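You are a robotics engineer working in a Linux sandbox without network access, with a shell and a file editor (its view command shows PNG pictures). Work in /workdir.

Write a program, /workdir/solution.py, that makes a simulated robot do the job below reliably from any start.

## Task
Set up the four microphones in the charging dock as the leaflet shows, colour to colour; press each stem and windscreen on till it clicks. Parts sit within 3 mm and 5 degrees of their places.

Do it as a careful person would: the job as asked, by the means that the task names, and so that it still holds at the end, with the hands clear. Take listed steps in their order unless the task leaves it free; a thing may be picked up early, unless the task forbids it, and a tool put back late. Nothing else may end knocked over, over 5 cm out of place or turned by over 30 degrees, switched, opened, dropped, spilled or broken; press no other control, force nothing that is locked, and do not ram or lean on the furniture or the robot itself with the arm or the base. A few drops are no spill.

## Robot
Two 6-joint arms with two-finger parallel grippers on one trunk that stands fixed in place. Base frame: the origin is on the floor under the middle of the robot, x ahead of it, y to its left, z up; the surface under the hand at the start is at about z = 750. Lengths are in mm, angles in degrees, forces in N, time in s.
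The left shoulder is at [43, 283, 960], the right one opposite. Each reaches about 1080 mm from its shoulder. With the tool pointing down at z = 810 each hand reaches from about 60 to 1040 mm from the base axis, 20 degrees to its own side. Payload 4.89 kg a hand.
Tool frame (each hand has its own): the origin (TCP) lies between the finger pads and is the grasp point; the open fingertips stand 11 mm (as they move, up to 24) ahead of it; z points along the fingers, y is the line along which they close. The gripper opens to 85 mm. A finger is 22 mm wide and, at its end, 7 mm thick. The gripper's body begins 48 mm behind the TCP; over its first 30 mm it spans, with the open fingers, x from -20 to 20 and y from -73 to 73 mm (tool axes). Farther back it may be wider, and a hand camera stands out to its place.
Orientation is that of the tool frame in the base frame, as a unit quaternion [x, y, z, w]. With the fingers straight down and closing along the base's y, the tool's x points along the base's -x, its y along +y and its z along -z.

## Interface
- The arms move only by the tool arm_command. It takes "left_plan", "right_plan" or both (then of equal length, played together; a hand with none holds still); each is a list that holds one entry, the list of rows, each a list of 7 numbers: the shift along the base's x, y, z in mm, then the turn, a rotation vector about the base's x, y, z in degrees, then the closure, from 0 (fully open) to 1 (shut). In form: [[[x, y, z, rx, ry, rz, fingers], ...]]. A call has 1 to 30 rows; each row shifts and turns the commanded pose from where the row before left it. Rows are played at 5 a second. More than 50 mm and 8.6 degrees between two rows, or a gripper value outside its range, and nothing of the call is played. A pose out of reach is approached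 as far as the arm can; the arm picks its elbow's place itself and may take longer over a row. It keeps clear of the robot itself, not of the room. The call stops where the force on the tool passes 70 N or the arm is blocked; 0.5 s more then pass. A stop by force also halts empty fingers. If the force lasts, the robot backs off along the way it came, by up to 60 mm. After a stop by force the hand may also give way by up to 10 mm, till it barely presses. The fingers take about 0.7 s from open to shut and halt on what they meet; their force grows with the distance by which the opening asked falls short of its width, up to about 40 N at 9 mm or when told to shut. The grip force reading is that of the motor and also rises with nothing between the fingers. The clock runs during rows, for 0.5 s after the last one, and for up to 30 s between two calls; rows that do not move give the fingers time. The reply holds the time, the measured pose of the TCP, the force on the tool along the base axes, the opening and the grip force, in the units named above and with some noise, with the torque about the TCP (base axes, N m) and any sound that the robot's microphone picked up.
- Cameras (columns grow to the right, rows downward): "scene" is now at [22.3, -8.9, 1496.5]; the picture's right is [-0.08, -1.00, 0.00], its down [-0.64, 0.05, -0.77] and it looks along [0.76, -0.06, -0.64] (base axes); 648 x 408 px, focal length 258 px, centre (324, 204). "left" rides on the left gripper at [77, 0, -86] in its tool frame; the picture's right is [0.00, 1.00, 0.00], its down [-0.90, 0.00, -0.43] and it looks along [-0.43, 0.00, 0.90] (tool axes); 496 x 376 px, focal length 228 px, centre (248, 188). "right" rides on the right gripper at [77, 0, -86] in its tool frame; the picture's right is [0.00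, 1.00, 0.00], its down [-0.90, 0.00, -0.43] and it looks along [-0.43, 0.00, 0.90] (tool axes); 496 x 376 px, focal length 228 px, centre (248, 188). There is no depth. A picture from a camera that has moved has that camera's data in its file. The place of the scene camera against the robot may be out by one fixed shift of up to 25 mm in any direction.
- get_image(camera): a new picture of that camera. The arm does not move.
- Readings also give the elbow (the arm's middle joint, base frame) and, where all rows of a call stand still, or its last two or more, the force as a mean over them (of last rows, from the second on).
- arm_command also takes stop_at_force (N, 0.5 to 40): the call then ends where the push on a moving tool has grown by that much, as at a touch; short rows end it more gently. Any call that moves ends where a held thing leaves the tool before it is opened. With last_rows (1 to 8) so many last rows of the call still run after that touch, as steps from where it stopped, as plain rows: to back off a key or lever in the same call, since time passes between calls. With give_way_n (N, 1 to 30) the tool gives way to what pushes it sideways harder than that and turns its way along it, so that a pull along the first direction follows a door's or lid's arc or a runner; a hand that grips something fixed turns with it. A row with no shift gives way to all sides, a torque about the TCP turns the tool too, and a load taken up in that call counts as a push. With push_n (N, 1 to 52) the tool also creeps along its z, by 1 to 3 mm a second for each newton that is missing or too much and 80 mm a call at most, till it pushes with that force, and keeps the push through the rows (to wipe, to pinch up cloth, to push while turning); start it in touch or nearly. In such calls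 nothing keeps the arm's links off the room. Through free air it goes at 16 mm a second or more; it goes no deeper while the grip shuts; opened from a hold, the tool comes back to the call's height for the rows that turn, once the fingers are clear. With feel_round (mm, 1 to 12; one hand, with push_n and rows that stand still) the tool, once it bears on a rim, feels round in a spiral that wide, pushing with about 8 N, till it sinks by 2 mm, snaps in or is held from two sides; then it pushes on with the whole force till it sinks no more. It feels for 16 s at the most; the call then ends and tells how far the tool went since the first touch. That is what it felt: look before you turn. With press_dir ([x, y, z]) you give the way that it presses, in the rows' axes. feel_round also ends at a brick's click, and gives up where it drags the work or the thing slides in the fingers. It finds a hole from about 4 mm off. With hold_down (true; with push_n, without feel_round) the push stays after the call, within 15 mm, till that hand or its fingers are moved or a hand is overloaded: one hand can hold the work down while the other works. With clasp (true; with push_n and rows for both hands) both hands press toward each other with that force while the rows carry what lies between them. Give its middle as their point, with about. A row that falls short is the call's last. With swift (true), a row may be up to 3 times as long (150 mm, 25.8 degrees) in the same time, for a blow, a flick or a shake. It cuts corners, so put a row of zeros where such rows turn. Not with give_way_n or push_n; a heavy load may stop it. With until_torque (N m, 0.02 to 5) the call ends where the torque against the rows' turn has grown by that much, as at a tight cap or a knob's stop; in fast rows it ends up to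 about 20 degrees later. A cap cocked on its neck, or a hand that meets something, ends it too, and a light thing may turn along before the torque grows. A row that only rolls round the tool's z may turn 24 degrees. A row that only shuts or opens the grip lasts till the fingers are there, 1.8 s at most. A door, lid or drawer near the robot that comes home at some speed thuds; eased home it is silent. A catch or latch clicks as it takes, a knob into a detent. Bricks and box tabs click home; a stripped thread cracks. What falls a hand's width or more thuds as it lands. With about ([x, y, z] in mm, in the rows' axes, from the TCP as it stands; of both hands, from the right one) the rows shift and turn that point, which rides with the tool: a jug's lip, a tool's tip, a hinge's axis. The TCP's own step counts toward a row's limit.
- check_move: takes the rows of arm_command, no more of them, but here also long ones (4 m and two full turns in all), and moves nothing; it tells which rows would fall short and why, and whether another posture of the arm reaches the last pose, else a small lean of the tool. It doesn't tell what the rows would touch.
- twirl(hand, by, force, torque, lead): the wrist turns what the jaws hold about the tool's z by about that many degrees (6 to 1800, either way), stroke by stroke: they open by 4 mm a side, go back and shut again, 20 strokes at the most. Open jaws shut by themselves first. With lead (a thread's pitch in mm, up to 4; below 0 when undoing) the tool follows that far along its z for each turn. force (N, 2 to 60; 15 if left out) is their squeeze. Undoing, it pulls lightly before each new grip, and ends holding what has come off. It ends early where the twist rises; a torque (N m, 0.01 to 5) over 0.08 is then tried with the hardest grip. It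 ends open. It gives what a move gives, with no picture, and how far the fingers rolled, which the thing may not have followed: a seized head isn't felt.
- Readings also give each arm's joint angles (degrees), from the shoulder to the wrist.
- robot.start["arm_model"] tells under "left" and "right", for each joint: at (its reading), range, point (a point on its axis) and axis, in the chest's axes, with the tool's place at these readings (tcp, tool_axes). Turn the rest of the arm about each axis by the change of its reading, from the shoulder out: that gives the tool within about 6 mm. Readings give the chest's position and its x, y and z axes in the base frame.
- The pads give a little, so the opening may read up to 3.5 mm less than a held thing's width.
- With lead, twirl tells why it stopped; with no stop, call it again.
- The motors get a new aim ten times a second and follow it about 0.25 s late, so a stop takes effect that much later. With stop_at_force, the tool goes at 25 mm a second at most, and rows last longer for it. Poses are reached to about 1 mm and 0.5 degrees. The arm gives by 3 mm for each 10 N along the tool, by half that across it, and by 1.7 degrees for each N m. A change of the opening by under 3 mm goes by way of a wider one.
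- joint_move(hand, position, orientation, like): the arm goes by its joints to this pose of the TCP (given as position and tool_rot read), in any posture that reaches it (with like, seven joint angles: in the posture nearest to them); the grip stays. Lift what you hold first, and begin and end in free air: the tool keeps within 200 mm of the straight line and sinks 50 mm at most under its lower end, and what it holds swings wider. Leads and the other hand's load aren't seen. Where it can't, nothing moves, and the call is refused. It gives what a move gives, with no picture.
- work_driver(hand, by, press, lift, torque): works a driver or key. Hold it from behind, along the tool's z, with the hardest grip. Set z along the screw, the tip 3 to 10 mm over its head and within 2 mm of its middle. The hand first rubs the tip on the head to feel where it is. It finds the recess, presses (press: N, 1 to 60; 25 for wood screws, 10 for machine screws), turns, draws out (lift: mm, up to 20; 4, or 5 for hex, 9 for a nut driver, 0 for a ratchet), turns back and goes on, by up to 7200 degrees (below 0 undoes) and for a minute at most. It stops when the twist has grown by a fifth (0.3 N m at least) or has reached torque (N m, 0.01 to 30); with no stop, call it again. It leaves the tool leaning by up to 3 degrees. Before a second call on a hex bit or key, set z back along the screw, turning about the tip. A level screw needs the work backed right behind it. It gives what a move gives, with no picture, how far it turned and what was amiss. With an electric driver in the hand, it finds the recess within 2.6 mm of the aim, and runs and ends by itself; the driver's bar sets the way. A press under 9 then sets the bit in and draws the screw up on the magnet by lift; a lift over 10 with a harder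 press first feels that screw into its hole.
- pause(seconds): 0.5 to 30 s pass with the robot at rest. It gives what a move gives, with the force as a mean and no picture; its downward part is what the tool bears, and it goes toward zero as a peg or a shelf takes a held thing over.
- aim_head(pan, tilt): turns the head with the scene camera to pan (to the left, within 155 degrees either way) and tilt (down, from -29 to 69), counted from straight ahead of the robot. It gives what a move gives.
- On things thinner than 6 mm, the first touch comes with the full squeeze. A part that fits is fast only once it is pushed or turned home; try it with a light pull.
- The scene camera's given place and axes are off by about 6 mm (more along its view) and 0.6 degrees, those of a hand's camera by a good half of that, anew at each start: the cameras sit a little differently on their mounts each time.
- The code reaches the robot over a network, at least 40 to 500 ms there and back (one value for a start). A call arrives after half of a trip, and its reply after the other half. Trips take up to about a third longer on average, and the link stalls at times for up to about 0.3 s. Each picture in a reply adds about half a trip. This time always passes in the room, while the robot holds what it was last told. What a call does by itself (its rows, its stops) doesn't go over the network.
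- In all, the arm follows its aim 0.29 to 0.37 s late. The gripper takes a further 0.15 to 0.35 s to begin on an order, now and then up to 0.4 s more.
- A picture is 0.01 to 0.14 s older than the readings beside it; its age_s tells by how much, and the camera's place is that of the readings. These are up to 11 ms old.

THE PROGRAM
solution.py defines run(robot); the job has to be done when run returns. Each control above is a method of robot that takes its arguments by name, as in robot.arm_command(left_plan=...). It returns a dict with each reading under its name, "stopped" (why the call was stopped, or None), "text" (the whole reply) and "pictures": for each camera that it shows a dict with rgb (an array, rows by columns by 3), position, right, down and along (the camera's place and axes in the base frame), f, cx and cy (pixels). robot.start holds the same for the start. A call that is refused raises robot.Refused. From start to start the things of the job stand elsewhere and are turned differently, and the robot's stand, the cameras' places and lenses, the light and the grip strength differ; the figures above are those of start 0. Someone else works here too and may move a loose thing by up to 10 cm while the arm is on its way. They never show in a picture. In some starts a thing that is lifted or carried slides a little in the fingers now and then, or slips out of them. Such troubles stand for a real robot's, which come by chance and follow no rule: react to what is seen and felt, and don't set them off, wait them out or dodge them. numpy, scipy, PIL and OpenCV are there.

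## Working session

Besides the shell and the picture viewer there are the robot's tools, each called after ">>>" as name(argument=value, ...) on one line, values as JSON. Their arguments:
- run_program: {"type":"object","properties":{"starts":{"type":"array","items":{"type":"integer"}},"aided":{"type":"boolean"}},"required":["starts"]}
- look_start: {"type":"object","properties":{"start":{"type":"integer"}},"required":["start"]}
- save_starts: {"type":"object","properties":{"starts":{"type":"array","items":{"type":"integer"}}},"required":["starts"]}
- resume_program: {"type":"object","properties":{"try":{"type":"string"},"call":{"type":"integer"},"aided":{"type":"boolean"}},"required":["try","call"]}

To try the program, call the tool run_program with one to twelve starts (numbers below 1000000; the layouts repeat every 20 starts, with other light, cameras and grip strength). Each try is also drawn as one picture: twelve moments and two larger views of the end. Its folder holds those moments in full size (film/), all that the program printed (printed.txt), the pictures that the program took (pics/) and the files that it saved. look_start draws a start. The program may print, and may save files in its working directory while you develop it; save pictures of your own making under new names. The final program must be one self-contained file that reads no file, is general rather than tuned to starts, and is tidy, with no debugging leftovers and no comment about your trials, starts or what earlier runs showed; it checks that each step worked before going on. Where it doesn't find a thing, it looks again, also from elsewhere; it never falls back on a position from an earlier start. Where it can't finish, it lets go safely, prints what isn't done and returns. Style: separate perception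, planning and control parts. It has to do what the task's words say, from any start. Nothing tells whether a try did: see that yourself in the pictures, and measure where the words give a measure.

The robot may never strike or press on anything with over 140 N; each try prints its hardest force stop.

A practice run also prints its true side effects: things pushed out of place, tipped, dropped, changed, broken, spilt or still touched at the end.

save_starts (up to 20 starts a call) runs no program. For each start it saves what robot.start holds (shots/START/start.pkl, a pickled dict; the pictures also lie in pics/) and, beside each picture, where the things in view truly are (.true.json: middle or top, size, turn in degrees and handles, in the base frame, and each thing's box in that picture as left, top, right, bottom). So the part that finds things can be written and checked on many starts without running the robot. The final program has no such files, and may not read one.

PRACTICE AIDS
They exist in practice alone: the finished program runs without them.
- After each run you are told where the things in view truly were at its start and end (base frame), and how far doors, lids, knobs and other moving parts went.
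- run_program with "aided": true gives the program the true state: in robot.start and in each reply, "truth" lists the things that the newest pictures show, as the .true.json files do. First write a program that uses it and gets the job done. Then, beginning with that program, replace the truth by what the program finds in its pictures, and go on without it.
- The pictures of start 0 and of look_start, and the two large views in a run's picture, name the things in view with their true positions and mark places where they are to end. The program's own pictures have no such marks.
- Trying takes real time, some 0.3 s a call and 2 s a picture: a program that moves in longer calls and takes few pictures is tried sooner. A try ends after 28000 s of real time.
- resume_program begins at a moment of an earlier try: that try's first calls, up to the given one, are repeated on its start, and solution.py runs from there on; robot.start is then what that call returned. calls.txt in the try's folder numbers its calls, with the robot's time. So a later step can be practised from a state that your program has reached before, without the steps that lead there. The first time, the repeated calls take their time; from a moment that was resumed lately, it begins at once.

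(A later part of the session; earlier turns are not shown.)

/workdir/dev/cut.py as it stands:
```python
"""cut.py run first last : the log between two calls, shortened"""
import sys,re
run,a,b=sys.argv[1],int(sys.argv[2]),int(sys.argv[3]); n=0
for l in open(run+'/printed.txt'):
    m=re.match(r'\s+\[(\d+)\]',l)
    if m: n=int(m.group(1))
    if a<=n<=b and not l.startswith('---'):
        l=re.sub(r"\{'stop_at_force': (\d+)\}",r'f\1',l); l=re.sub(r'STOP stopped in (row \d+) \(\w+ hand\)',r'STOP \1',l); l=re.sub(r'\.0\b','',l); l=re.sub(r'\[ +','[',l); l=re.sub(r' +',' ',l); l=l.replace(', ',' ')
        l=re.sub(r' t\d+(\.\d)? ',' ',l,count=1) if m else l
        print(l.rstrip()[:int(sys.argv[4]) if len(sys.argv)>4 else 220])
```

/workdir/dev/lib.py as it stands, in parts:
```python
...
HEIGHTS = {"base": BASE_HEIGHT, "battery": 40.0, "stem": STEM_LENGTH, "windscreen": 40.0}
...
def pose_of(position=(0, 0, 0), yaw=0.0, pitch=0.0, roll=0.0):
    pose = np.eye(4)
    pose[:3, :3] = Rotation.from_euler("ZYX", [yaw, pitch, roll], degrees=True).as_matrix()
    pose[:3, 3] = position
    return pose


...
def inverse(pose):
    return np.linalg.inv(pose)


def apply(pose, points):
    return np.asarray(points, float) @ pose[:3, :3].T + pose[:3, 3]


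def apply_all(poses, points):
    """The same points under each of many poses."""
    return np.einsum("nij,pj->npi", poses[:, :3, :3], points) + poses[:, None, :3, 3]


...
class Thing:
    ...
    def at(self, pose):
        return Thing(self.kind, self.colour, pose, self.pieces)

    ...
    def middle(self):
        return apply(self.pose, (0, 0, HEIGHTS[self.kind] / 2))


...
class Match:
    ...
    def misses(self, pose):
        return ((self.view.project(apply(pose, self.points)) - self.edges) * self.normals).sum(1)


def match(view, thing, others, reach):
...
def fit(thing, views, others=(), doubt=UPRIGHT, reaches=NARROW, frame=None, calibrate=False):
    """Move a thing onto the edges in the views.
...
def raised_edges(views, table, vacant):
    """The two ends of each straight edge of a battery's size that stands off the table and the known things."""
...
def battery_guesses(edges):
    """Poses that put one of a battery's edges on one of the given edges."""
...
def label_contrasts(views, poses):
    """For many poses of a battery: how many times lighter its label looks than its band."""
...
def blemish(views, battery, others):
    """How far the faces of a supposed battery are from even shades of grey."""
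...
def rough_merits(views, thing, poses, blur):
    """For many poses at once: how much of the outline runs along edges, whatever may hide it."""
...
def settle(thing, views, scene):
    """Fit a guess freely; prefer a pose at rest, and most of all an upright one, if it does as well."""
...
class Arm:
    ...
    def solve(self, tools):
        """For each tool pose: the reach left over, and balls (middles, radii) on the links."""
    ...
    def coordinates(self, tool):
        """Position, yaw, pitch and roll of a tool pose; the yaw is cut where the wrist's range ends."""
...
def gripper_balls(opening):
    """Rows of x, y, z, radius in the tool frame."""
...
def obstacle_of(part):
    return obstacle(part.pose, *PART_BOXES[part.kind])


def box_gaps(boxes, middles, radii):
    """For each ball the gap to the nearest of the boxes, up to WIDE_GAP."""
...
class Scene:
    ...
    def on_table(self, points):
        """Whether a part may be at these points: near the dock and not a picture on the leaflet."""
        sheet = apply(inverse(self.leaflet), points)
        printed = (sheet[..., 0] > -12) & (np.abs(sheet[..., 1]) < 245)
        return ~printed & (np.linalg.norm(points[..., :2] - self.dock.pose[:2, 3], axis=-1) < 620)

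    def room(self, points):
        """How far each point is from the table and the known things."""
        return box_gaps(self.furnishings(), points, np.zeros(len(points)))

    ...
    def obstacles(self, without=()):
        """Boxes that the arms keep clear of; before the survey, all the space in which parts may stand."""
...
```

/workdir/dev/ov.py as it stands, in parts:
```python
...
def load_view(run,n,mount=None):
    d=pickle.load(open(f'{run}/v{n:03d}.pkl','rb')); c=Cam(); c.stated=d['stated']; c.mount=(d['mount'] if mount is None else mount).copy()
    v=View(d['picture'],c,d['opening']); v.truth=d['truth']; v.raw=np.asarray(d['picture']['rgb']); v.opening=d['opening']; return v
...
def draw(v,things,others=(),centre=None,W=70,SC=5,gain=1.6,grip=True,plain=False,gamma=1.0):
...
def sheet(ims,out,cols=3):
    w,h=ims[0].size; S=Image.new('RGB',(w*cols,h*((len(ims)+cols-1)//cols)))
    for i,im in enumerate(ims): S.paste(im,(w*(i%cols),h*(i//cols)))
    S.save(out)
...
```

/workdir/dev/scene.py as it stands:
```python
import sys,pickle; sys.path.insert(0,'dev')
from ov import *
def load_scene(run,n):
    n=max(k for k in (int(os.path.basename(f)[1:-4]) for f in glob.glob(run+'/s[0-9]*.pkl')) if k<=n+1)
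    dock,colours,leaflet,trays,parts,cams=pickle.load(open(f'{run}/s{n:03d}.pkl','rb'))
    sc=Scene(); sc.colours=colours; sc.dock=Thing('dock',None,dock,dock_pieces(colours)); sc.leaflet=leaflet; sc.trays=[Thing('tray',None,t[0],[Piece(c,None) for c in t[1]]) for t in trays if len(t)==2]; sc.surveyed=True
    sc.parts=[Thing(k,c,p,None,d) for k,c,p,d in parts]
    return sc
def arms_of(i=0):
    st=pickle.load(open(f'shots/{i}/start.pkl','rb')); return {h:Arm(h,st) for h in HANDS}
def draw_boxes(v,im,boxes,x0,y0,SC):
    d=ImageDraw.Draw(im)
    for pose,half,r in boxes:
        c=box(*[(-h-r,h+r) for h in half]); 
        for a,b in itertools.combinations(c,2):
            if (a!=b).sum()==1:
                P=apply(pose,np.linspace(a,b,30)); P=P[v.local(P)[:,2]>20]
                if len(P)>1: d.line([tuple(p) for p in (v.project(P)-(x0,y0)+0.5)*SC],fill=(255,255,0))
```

View /tmp/a.png

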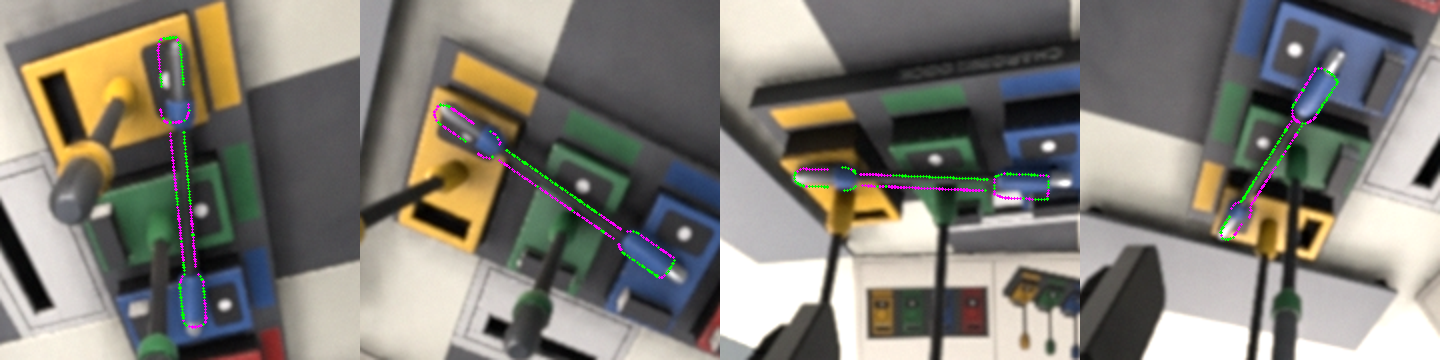

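```bash
cd /workdir && export OMP_NUM_THREADS=1 && python3 - <<'E'
import sys; sys.path.insert(0,'dev')
from scene import *
run='runs/013_start14'; sc=load_scene(run,491); views=[load_view(run,n) for n in (493,495,497,499)]
sc.parts=[p for p in sc.parts if not (p.kind=='stem' and p.colour=='blue')]
t=[t for t in views[0].truth if 'stem' in t['name'] and t['tilt']>45][0]; print(t)
best=None
pose=pose_of((787,-174,803.7),-101,90)@pose_of((0,0,-87))
b=Thing('stem','blue',pose); r=fit(b,views,sc.solids,(5,5,.3,.1,.1,10),frame=pose_of(b.middle)); b=b.at(r.pose); print(b.middle,r.support,r.count)
for v in views:
    m=match(v,b,sc.solids,2); e=m.misses(b.pose); z=m.points[:,2]
    print([ (round(float((m.found&(abs(e)<.9))[k].mean()),2),round(float(m.found[k].mean()),2),round(float(np.median(e[k&m.found])),2)) for k in ((z<48),(z>48)&(z<139),(z>139)&(z<150),z>150)])
ims=[draw(v,[b],sc.solids,W=75,SC=4,grip=False,plain=pl) for pl in (True,False) for v in views[:3]]
sheet(ims,'/tmp/a.png',3)
E
```

```text
{'name': 'gooseneck stem', 'centre': [787.0, -174.0, 804.0], 'size': [16.0, 16.0, 177.0], 'yaw': -11.0, 'tilt': 90, 'foot_top_z': [793.0, 815.0]}
[ 787.81091316 -174.19530827  803.56350675] 0.5246376811594203 690
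[(0.65, 0.91, -0.12), (0.38, 0.85, -0.22), (0.6, 1.0, -0.44), (0.77, 1.0, 0.37)]
[(0.67, 0.98, 0.05), (0.47, 0.97, 0.65), (0.86, 1.0, -0.54), (0.47, 1.0, 0.53)]
[(0.6, 0.9, -0.63), (0.51, 0.85, -0.09), (0.45, 1.0, -1.09), (0.62, 0.92, -0.52)]
[(0.53, 0.84, -0.15), (0.37, 0.92, 0.3), (1.0, 1.0, -0.37), (0.71, 1.0, 0.23)]
```

View /tmp/a.png

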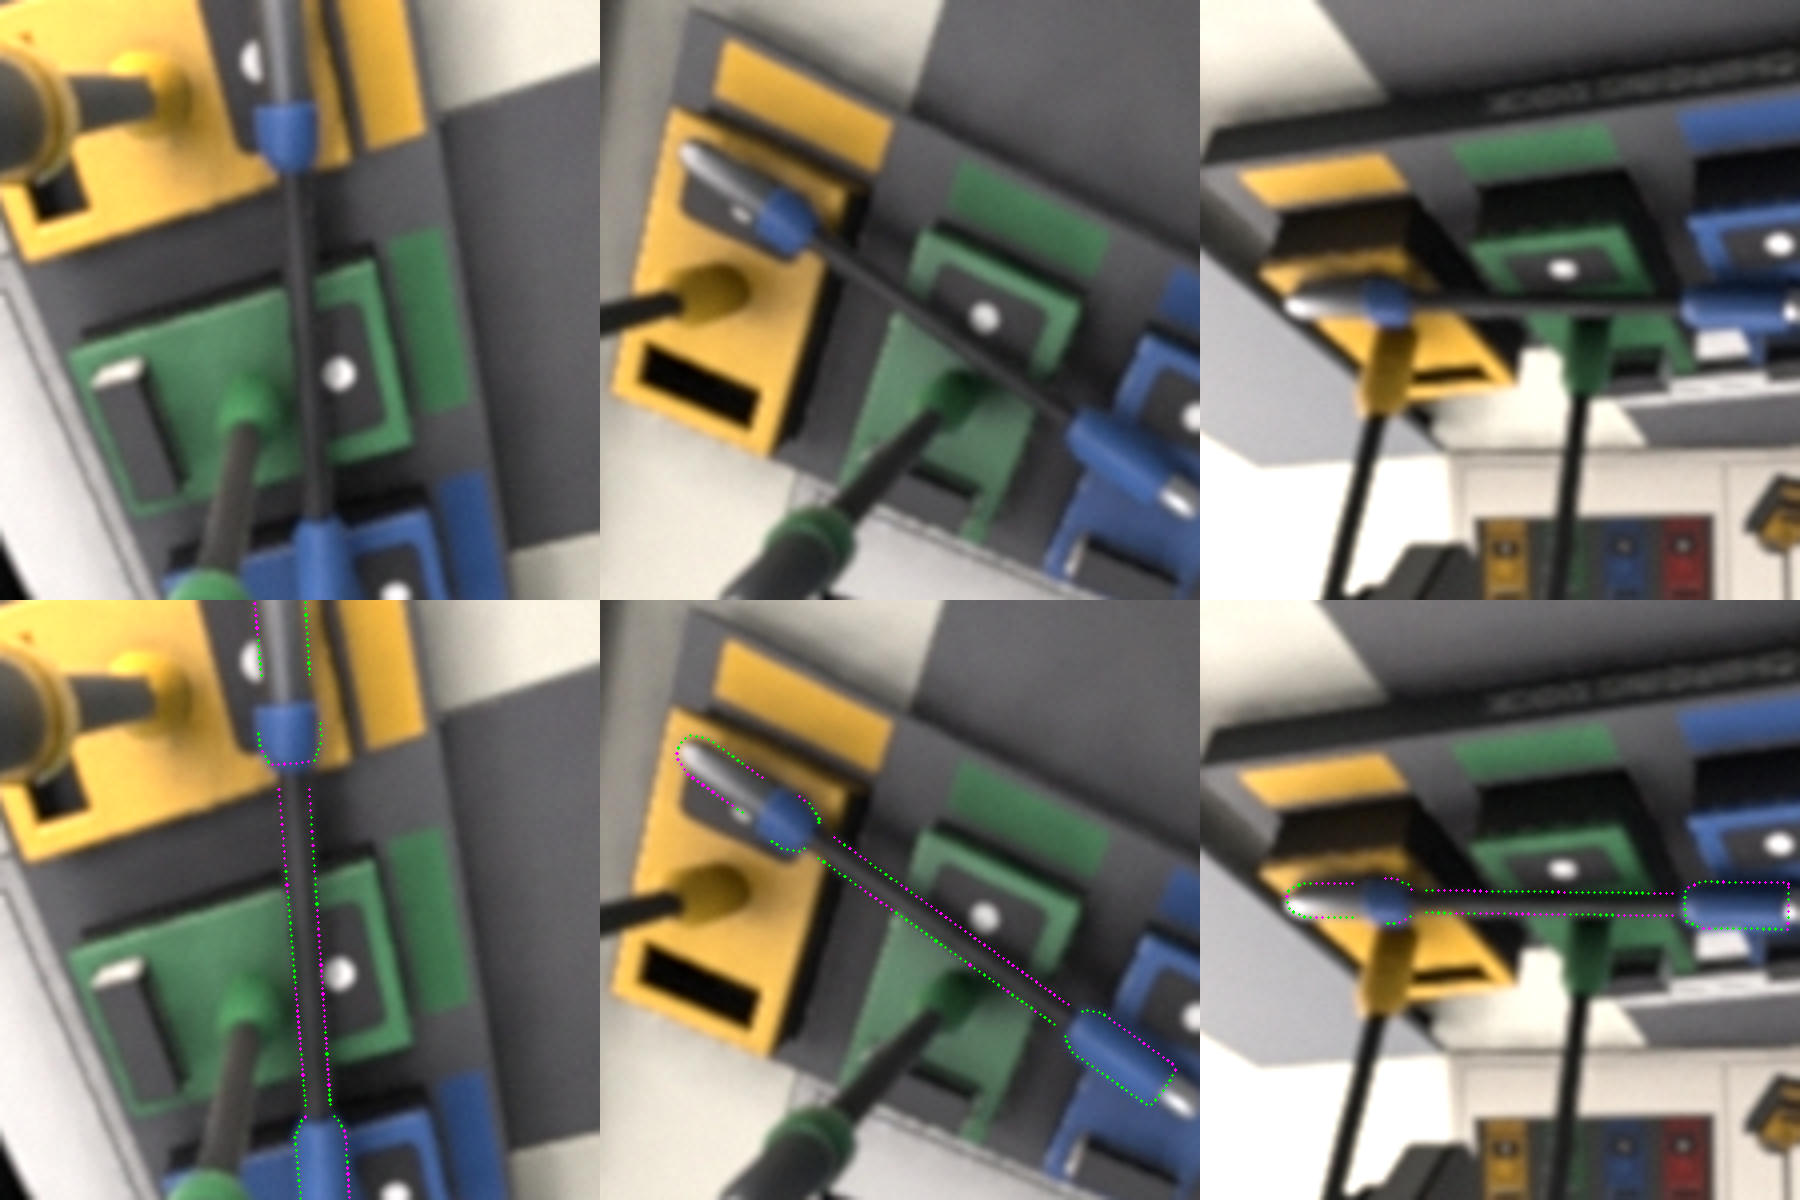

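```bash
cd /workdir && python3 dev/cut.py runs/013_start13 580 586 200; python3 dev/cut.py runs/013_start13 601 605 200 | tail -5; python3 dev/cut.py runs/013_start13 613 760 200 | grep "^==\|^[a-z]" | cut -c1-110; echo; python3 dev/cut.py runs/013_start16 321 325 200;  python3 dev/cut.py runs/013_start16 325 402 200 | grep -v "^ \[\|fit\|\[\]$"; echo; python3 dev/cut.py runs/013_start16 704 715 200; python3 dev/cut.py runs/013_start16 789 794 200
```

```text
 [581] r 3r d[0. 0. 0.] at [789 -35.1 993.9] F [0.1 -0.4 -1.2] w 40 0
 [582] r 15r d[-19. -12.1 -125.3] at [769.8 -46.4 868.6] F [0.5 0.6 -0.4] w 40 0.1
 fit green windscreen v[583] s0.88 n114 at [772.9 -47.4 795.4] yaw -3.6 tilt 0 moved [-0.3 -0. -0.2] truth [774 -47 816] yaw -152 tilt 0 err [-1.1 -0.4 -0.6] pred [-0.8 -0.4 -0.4]
 [584] r 6r d[-0.2 -0.5 -20.3] {'stop_at_force': 8} at [770.4 -46.3 864.7] F [-1.3 -0.7 2] w 40 0 STOP row 4: touch
green windscreen: the fingers did not get hold of it
== recover green windscreen
== sweep [773. -47. 815.]
 [585] r 16r d[-12.7 -51.7 129. ] at [757.3 -98.2 993.1] F [-0.1 0.6 0.5] w 40 0
 [586] r 3r d[0. 0. 0.] at [757.3 -98.2 993] F [0.4 -1 -0.4] w 84.8 0.1
 fit green windscreen v[604] s0.96 n114 at [773.5 -47.2 795.2] yaw -135 tilt 0.1 moved [0.1 -0.2 -0.2] truth [774 -47 816] yaw -153 tilt 0 err [-0.5 -0.3 -0.8] pred [-0.6 -0.1 -0.7]
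 [605] r 5r d[-0.1 -0.2 -19.7] {'stop_at_force': 8} at [771.4 -47.6 865.1] F [-0.7 0.4 0.4] w 39.6 0 STOP row 4: touch
green windscreen: the fingers did not get hold of it
== recover green windscreen
== sweep [773. -47. 815.]
== sweep [805. -85. 771.]
== install blue windscreen blue left h19 w28 lean -10 short 0 m5.7
blue windscreen: DROPPED for practice in row 3 of 12
== recover blue windscreen
== sweep [814. 50. 1031.]
== sweep [805. -85. 771.]
== install blue windscreen blue right h19 w28 lean -5 short 0 m8
== install red windscreen red left h19 w28 lean 0 short 0 m8.7
== install green windscreen green left h19 w28 lean -25 short 0 m6.3
== sweep [805. -85. 771.]
== relay battery [605. 0. 749.] left h20 w14 lean -60 short 0 m6.7
== set_down left [605. 0. 749.]
== sweep [605. 1. 769.]
== install battery red left h34 w14 lean 35 short 1.9 m1.9

 [321] l 13r d[120. -26.1 41.8] at [758.3 335.2 995.3] F [-0.7 0.6 -0.3] w 85 0
 fit green windscreen v[316 318 320 322] s0.65 n172 at [787.6 141.5 771.6] yaw 55.1 tilt 0 moved [0.7 -1.1 -0.2] truth [787 142 790] yaw -88 tilt 0 err [0.6 -0.5 1.6] pred [-0.1 0.6 1.7]
 fit blue base v[316 318 320 322] s0.29 n197 at [808.4 -51.9 762.3] yaw -1.6 tilt 0.3 moved [1.8 -3.8 0.1] truth [807 -49 779] yaw -90 tilt 0 err [1.3 -2.8 0.3] pred [-0.5 1. 0.2]
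 fit red base v[316 318 320 322] s0.66 n310 at [808.3 21.8 761.6] yaw -0.4 tilt 0.2 moved [1.3 -3.4 0.1] truth [807 24 779] yaw -90 tilt 0 err [1.3 -2.2 -0.4] pred [0. 1.2 -0.5]
 search base blue v[316 318 320 322] 0.1s: []
== install battery red left h34 w36 lean 0 short 0 m6.5
 [323] l 3r d[0. 0. 0.] at [758.3 335.3 995] F [0.1 0.2 -0.2] w 45.1 0
 [324] l 19r d[78.6 -307.5 -133.6] at [839.3 26.1 862.2] F [0 0.2 0.5] w 45.1 0
 fit battery v[325] s0.50 n181 at [836.3 24.6 760.3] yaw -0.2 tilt 0.2 moved [-0.7 -3. 0.1] truth [837 -50 790] yaw 90 tilt 0 err [-0.7 74.7 -9.7] pred [-0. 77.7 -9.8]
 fit battery v[325] s0.62 n190 at [838.5 24.6 766.3] yaw 0.2 tilt 8.5 moved [1.5 -3. 6.1] truth [837 -50 790] yaw 90 tilt 0 err [-1.5 74.4 -3.9] pred [-0. 77.7 -9.8]
red battery: it is no longer where it was
== recover battery
== sweep [837. 28. 780.]
== sweep [806. -84. 772.]
== sweep [846. -84. 772.]
== sweep [806. 156. 771.]
== sweep [586. -85. 771.]
== sweep [606. 196. 771.]
== sweep [976. 286. 772.]
== sweep [807. -324. 772.]
== sweep [776. 386. 771.]
== install battery red left h34 w36 lean 0 short 0 m6.6

 [705] r 3r d[0. 0. 0.] at [786.4 -32.1 989.5] F [0.1 -0.3 0.5] w 29.8 0.1
 [706] r 16r d[131.1 -73.8 -169.3] at [918.2 -103.8 823.1] F [-0.3 -0.1 -0.2] w 29.8 0
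 fit red stem v[707] s0.92 n248 at [940.2 74.9 757.9] yaw 174.4 tilt 89.9 moved [-3.6 0.3 0.3] truth [930 -14 756] yaw 173 tilt 93 err [0.3 0.9 2. ] pred [0.2 1.1 1.6]
 [708] r 6r d[4. -3.2 -22.2] {'stop_at_force': 8} at [921.8 -108.4 799.8] F [-0.3 -0.4 -0.4] w 29.8 0
 [709] r 2r d[-0.2 1.5 0.7] {'stop_at_force': 8} at [922.8 -107.8 801] F [-0.2 0 -0.2] w 29.8 0
 [710] r 2r d[-1. 1. -0.2] {'stop_at_force': 8} at [922.2 -106.2 800.8] F [0.7 0.4 0.7] w 29.8 0
 [711] r 2r d[-0.5 -0.2 -0.1] {'stop_at_force': 8} at [922.2 -106.4 800] F [-0.1 -0.4 -0.8] w 29.8 0.1
 [712] r 7r d[0. 0. -21.3] {'stop_at_force': 8} at [921.1 -106.3 777.9] F [-1 0.6 0] w 29.8 0.1
 [713] r 3r d[0. 0. 0.] at [921.1 -106.4 778.1] F [0 -0.5 -0.5] w 0 33
 [714] r 3r d[0. 0. 0.] at [921.1 -106.4 778.1] F [-0.1 -1.1 0.3] w 30.1 0.1
red stem: the fingers did not get hold of it
== recover red stem
 [715] r 6r d[0. 0. 42.] at [921.2 -107 820.7] F [-1.2 -0.3 0.3] w 30.1 0.1
== sweep [930. -13. 758.]
 [789] l 5r d[1.1 -3. -18.7] {'stop_at_force': 8} at [940.7 9.4 803] F [-1 0.6 -0.6] w 28.1 0
 [790] l 2r d[-0.9 0.3 0.5] {'stop_at_force': 8} at [939.5 9.6 803.1] F [-0.2 -0.7 0.2] w 28.1 0
 [791] l 7r d[0. 0. -21.5] {'stop_at_force': 8} at [940.4 9.6 782.3] F [0.6 -1 0] w 28.1 0.1
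 [792] l 3r d[0. 0. 0.] at [940.5 9.3 784] F [0.4 -0.2 2.7] w 0 33
 [793] l 3r d[0. 0. 0.] at [940.6 10.2 782.7] F [-0.3 -0.5 0.2] w 28.1 0
red stem: the fingers did not get hold of it
== recover red stem
 [794] l 6r d[0. 0. 42.] at [939.9 10.4 824.6] F [-0.2 -0.1 -0.4] w 28.1 0.1
== sweep [944. -4. 757.]
```

```bash
cd /workdir && export OMP_NUM_THREADS=1 && python3 dev/cut.py runs/013_start14 222 240 330 | grep -v "search\|^ fit [bsw][^a]"; python3 - <<'E'
import sys; sys.path.insert(0,'dev')
from scene import *
for run,n,pos in (('runs/013_start13',583,[770.4,-46.3,864.7]),('runs/013_start13',604,[771.4,-47.6,865.1])):
    sc=load_scene(run,n); arms=arms_of(13); v=load_view(run,n); tool=v.tool.copy(); tool[:3,3]=pos
    print(arms['right'].coordinates(tool).round(1))
    B=gripper_balls(40)
    for p in sc.parts:
        g=box_gaps([obstacle_of(p)],apply(tool,B[:,:3]),B[:,3])
        if g.min()<30 and p.kind=='stem' or g.min()<30 and p.done: print('  ',p,g.min().round(1),B[g.argmin()],'top in tool',apply(inverse(tool),apply(p.pose,(0,0,HEIGHTS[p.kind]))).round())
    sp,m,r=arms['right'].solve(tool[None]); g=box_gaps(sc.obstacles(),m[0],r); print('   links',g.min().round(1),g.argmin(),len(g))
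E
```

```text
 [222] r 13r d[117.1 27.1 43. ] at [787.1 -85.1 991.1] F [0.3 -0.6 -0.2] w 85.1 0.1
== install battery yellow right h34 w36 lean -45 short 0 m1.7
 [224] r 3r d[0. 0. 0.] at [787 -85.1 991.4] F [0.2 0 0.1] w 45.3 0.1
 [225] r 24r d[-328.8 235.8 -175. ] at [458.7 149.8 817.3] F [-0.4 -0.1 -1.7] w 45.3 0.1
 fit battery v[226] s0.56 n211 at [429.7 109.9 756.6] yaw -110.5 tilt 90.1 moved [1.4 1.6 0.1] truth [441 126 757] yaw -36 tilt 90 err [-0.1 0.5 -0.4] pred [-1.2 -1.3 -0.5]
 fit battery v[226] s0.82 n211 at [429.4 109.8 759.2] yaw -124.5 tilt 97.1 moved [1.1 1.5 2.7] truth [441 126 757] yaw -36 tilt 90 err [-0.1 0.1 -0.2] pred [-1.2 -1.3 -0.5]
yellow battery: it has shifted and there is no room for the fingers
== recover battery
== sweep [441. 126. 757.]
 [227] r 21r d[20.8 -630. 272.5] at [480 -480.5 1089.3] F [-0.2 0.1 -0.4] w 45.3 0
 [228] l 14r d[-58.3 -296.7 -93.3] at [421.1 181.8 995.1] F [0.6 -0.1 0.5] w 85.2 0.1
 [230] l 11r d[-0.4 -51.4 8.1] at [420.9 130.7 1004.7] F [0.1 -0.4 -0.4] w 85.2 0
 [232] l 16r d[-279.2 -63.2 -11.1] at [157.6 57.3 994.5] F [0.1 -0.6 0.5] w 85.2 0.2 ["left hand out of reach approached as far as the arm can: row 13 (row 13: the arm would meet the robot's body; short by 5 mm and 1 degrees)"]
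yellow battery: the left hand was held up (it fell short)
== install battery yellow right h34 w36 lean 0 short 0 m7.8
yellow battery: there is no clear way for the left hand
== recover battery
== sweep [755. 147. 790.]
 [233] l 22r d[577.8 145.9 1.8] at [735.6 202.5 996.6] F [-0.7 0.2 0.6] w 85.2 0
 [235] l 11r d[-0.8 -50.7 6.5] at [734.9 152.6 1002.6] F [-0.1 -0.1 0] w 85.2 0
 [237] l 11r d[-121.7 -34.9 -51.7] at [613.2 117.1 950.6] F [-0.3 0.3 0.2] w 85.2 0
 [239] l 15r d[125.6 -26.6 45.3] at [738.4 90 996.8] F [0.4 0.4 -0.3] w 85.2 0
 fit green base v[234 236 238 240] s0.55 n326 at [807.6 -171.3 762. ] yaw -1.9 tilt 0 moved [1.2 -0.2 0.5] truth [807 -171 779] yaw -90 tilt 0 err [0.6 -0.3 -0. ] pred [-0.5 -0.1 -0.5]
== sweep [807. -135. 772.]
[ 7.704e+02 -4.630e+01  8.647e+02 -3.200e+00 -1.540e+01  2.000e-01]
   red stem 25.8 [  0.  51. -72.  19.] top in tool [-53.  72. -83.]
   blue stem 17.2 [-10.         -21.          21.26828933   1.        ] top in tool [-56.  -1. -82.]
   links 10.6 45 46
[ 7.714e+02 -4.760e+01  8.651e+02  1.540e+01 -1.510e+01 -2.000e-01]
   blue stem 9.5 [-10.         -21.          21.26828933   1.        ] top in tool [-52. -10. -83.]
   green stem 14.1 [  0. -51. -72.  19.] top in tool [-33. -80. -87.]
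   links 8.4 45 46
```

```bash
cd /workdir && export OMP_NUM_THREADS=1 && grep -n "^== sweep\|search batt" runs/013_start16/printed.txt | sed -n '14,30p' | cut -c1-150;  python3 dev/why.py runs/013_start16 battery - 809 191 785 316 318 320 322
```

```text
262:== sweep [806. -84. 772.]
269:   search battery None v[248, 250, 252, 254] 2.1s: []
291:== sweep [806. 156. 771.]
298:   search battery None v[276, 278, 280, 282] 2.4s: ['[657.5 159.4 757.3] y-178 t90 truth [638.0, 161.0, 757.0] yaw -93.0 tilt 90 err [-0.4 -0.1  0
299:   search battery None v[276, 278, 280, 282] 2.1s: []
327:== sweep [976. 286. 772.]
332:   search battery None v[310, 312, 314] 1.4s: []
333:== sweep [776. 386. 771.]
349:== sweep [837.  28. 780.]
356:   search battery None v[328, 330, 332] 1.6s: []
357:== sweep [806. -84. 772.]
364:   search battery None v[336, 338, 340, 342] 2.2s: []
365:== sweep [846. -84. 772.]
371:   search battery None v[344, 346, 348, 350] 2.1s: []
372:== sweep [806. 156. 771.]
380:   search battery None v[353, 355, 357, 359] 2.1s: []
381:== sweep [586. -85. 771.]
room [5.47089244]
   [775.  25. 803.] 77 -> [778.6  -1.6 786.1] 55.3 s 0.66 140 room [1.8] (array([3.3]), np.float64(0.31))
   [779. -12. 811.] 153 -> [777.6  -2.  821.1] 180.0 s 0.72 167 room [25.7] (array([3.3]), np.float64(0.21))
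   [775.  11. 825.] 153 -> [7.775e+02 3.000e-01 8.225e+02] 180.0 s 0.72 167 room [27.] (array([3.3]), np.float64(0.21))
   [777. -10. 814.] 157 -> [778.6  -8.8 816.6] 180.0 s 0.68 180 room [22.9] (array([3.3]), np.float64(0.19))
   [755. 138. 780.] 26 -> [762.3 130.5 773.3] 38.3 s 0.62 182 room [1.8] (array([2.5]), np.float64(0.17))
   [778. -21. 816.] 92 -> [781.1 -39.4 806.4] 90.0 s 0.72 119 room [10.3] (array([3.3]), np.float64(0.16))
   [825. -13. 814.] 147 -> [823.5  -4.5 819.5] 180.0 s 0.7 145 room [24.5] (array([3.3]), np.float64(0.31))
   [778.  50. 816.] 85 -> [780.9  30.4 805.9] 82.1 s 0.76 167 room [10.5] (array([2.7]), np.float64(0.16))
[]
```

View /tmp/a.png

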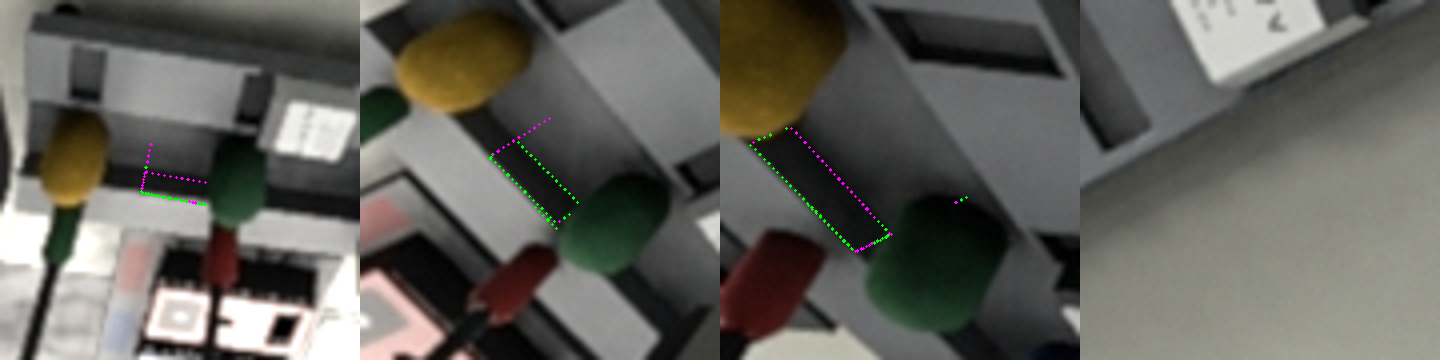

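```bash
cd /workdir && export OMP_NUM_THREADS=1 && python3 dev/why.py runs/013_start16 battery - 809 191 785 353 355 357 359; python3 - <<'E'
import sys; sys.path.insert(0,'dev')
from scene import *
run='runs/013_start16'; c=np.array([809,191,785.])
true=Thing('battery',None,pose_of((828.6,191.4,785.4),180,90))
for ns in ([353,355,357,359],[276,278,280,282],[316,318,320,322]):
    sc=load_scene(run,ns[0]-2); views=[load_view(run,n) for n in ns]
    r=settle(true,views,sc); t=true.at(r.pose); print(t.middle.round(1),round(r.support,2),r.count,label_contrasts(views,t.pose[None]),blemish(views,t,sc.solids),'merit',rough_merits(views,t,t.pose[None],1.5))
    vac=lambda p: sc.on_table(p)&(np.linalg.norm(p[:,:2]-c[:2],axis=1)<270)&(sc.room(p)>4)
    E=raised_edges(views,sc.table,lambda p:np.ones(len(p),bool)); near=E[np.linalg.norm(E.mean(1)-c,axis=1)<32]; print(len(E),[(e.mean(0).round().tolist(),bool(vac(e.mean(0)[None])[0])) for e in near])
    G=battery_guesses(E[vac(E.mean(1))]); mid=apply_all(G,np.array([[0,0,20.]]))[:,0]; ok=vac(mid)&(label_contrasts(views,G)>1.4); G,mid=G[ok],mid[ok]; m=rough_merits(views,t,G,1.5); k=np.linalg.norm(mid-c,axis=1)<6
    print('   guesses',len(G),'near',k.sum(),m[k].max() if k.any() else None,np.sort(m)[::-1][[0,10,50,200]].round())
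ims=[draw(v,[t],sc.solids,W=40,SC=4,grip=False,plain=pl,gain=1.2) for pl in (True,False) for v in [load_view(run,n) for n in (353,355,357,359)]]
sheet(ims,'/tmp/a.png',4)
E
```

```text
room [5.47089244]
   [852. 190. 786.] 122 -> [851.6 189.  783.2] 120.3 s 0.62 284 room [3.7] (array([2.2]), np.float64(0.17))
   [783. -65. 797.] 29 -> [783.2 -67.5 795.5] 28.3 s 0.61 358 room [-0.2] (array([3.3]), np.float64(0.21))
   [809. 192. 789.] 89 -> [809.1 191.7 787.7] 93.9 s 0.64 476 room [8.2] (array([3.1]), np.float64(0.06))
   [814. -43. 803.] 59 -> [811.6 -43.  803.4] 90.0 s 0.65 307 room [7.8] (array([1.8]), np.float64(0.26))
   [819. 193. 790.] 118 -> [818.5 192.  790.7] 117.0 s 0.51 337 room [11.1] (array([1.4]), np.float64(0.06))
[]
[809.  191.7 787.8] 0.65 477 [3.05201199] 0.0639051307170164 merit [-12.59858313]
356 [([798.0, 192.0, 795.0], True), ([829.0, 192.0, 795.0], True), ([813.0, 211.0, 795.0], True), ([790.0, 192.0, 792.0], True), ([810.0, 173.0, 786.0], True), ([798.0, 192.0, 795.0], True), ([813.0, 210.0, 795.0], True), ([830.0, 192.0, 792.0], True), ([778.0, 187.0, 780.0], False), ([789.0, 193.0, 798.0], True), ([778.0, 188.0, 780.0], False), ([797.0, 192.0, 795.0], True), ([806.0, 171.0, 792.0], True), ([799.0, 195.0, 786.0], True), ([814.0, 209.0, 795.0], True), ([798.0, 193.0, 795.0], True), ([788.0, 177.0, 798.0], True), ([832.0, 202.0, 792.0], True), ([778.0, 187.0, 780.0], False), ([782.0, 207.0, 783.0], False), ([833.0, 189.0, 789.0], True)]
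   guesses 2629 near 27 3.194220680353443 [142.  31. -33. -94.]
[809.2 191.7 787.5] 0.62 482 [3.0950279] 0.06080012197860263 merit [-2.09268778]
365 [([815.0, 170.0, 786.0], True), ([798.0, 193.0, 795.0], True), ([830.0, 191.0, 792.0], True), ([790.0, 196.0, 795.0], True), ([813.0, 173.0, 786.0], True), ([798.0, 193.0, 795.0], True), ([814.0, 210.0, 795.0], True), ([830.0, 192.0, 792.0], True), ([815.0, 177.0, 804.0], True), ([778.0, 187.0, 780.0], False), ([790.0, 192.0, 795.0], True), ([835.0, 187.0, 768.0], False), ([778.0, 188.0, 780.0], False), ([797.0, 190.0, 795.0], True), ([799.0, 195.0, 786.0], True), ([807.0, 185.0, 783.0], False), ([798.0, 194.0, 792.0], True), ([778.0, 188.0, 780.0], False), ([787.0, 182.0, 804.0], True)]
   guesses 3348 near 20 -15.979484994347848 [292. 215.  88. -39.]
[809.5 192.4 787.4] 0.67 415 [2.33177996] 0.06339024946080624 merit [-20.36716717]
172 [([814.0, 174.0, 795.0], True), ([790.0, 200.0, 795.0], True), ([778.0, 191.0, 780.0], False), ([815.0, 208.0, 792.0], True), ([809.0, 209.0, 780.0], False), ([778.0, 187.0, 780.0], False), ([799.0, 190.0, 792.0], True), ([789.0, 194.0, 798.0], True), ([814.0, 208.0, 792.0], True), ([811.0, 209.0, 780.0], False), ([778.0, 188.0, 780.0], False), ([796.0, 193.0, 795.0], True), ([791.0, 191.0, 792.0], True), ([811.0, 209.0, 780.0], False), ([811.0, 210.0, 795.0], True), ([829.0, 201.0, 795.0], True), ([815.0, 210.0, 792.0], True)]
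   guesses 2509 near 12 27.704266010998015 [ 91.  48.   8. -36.]
```

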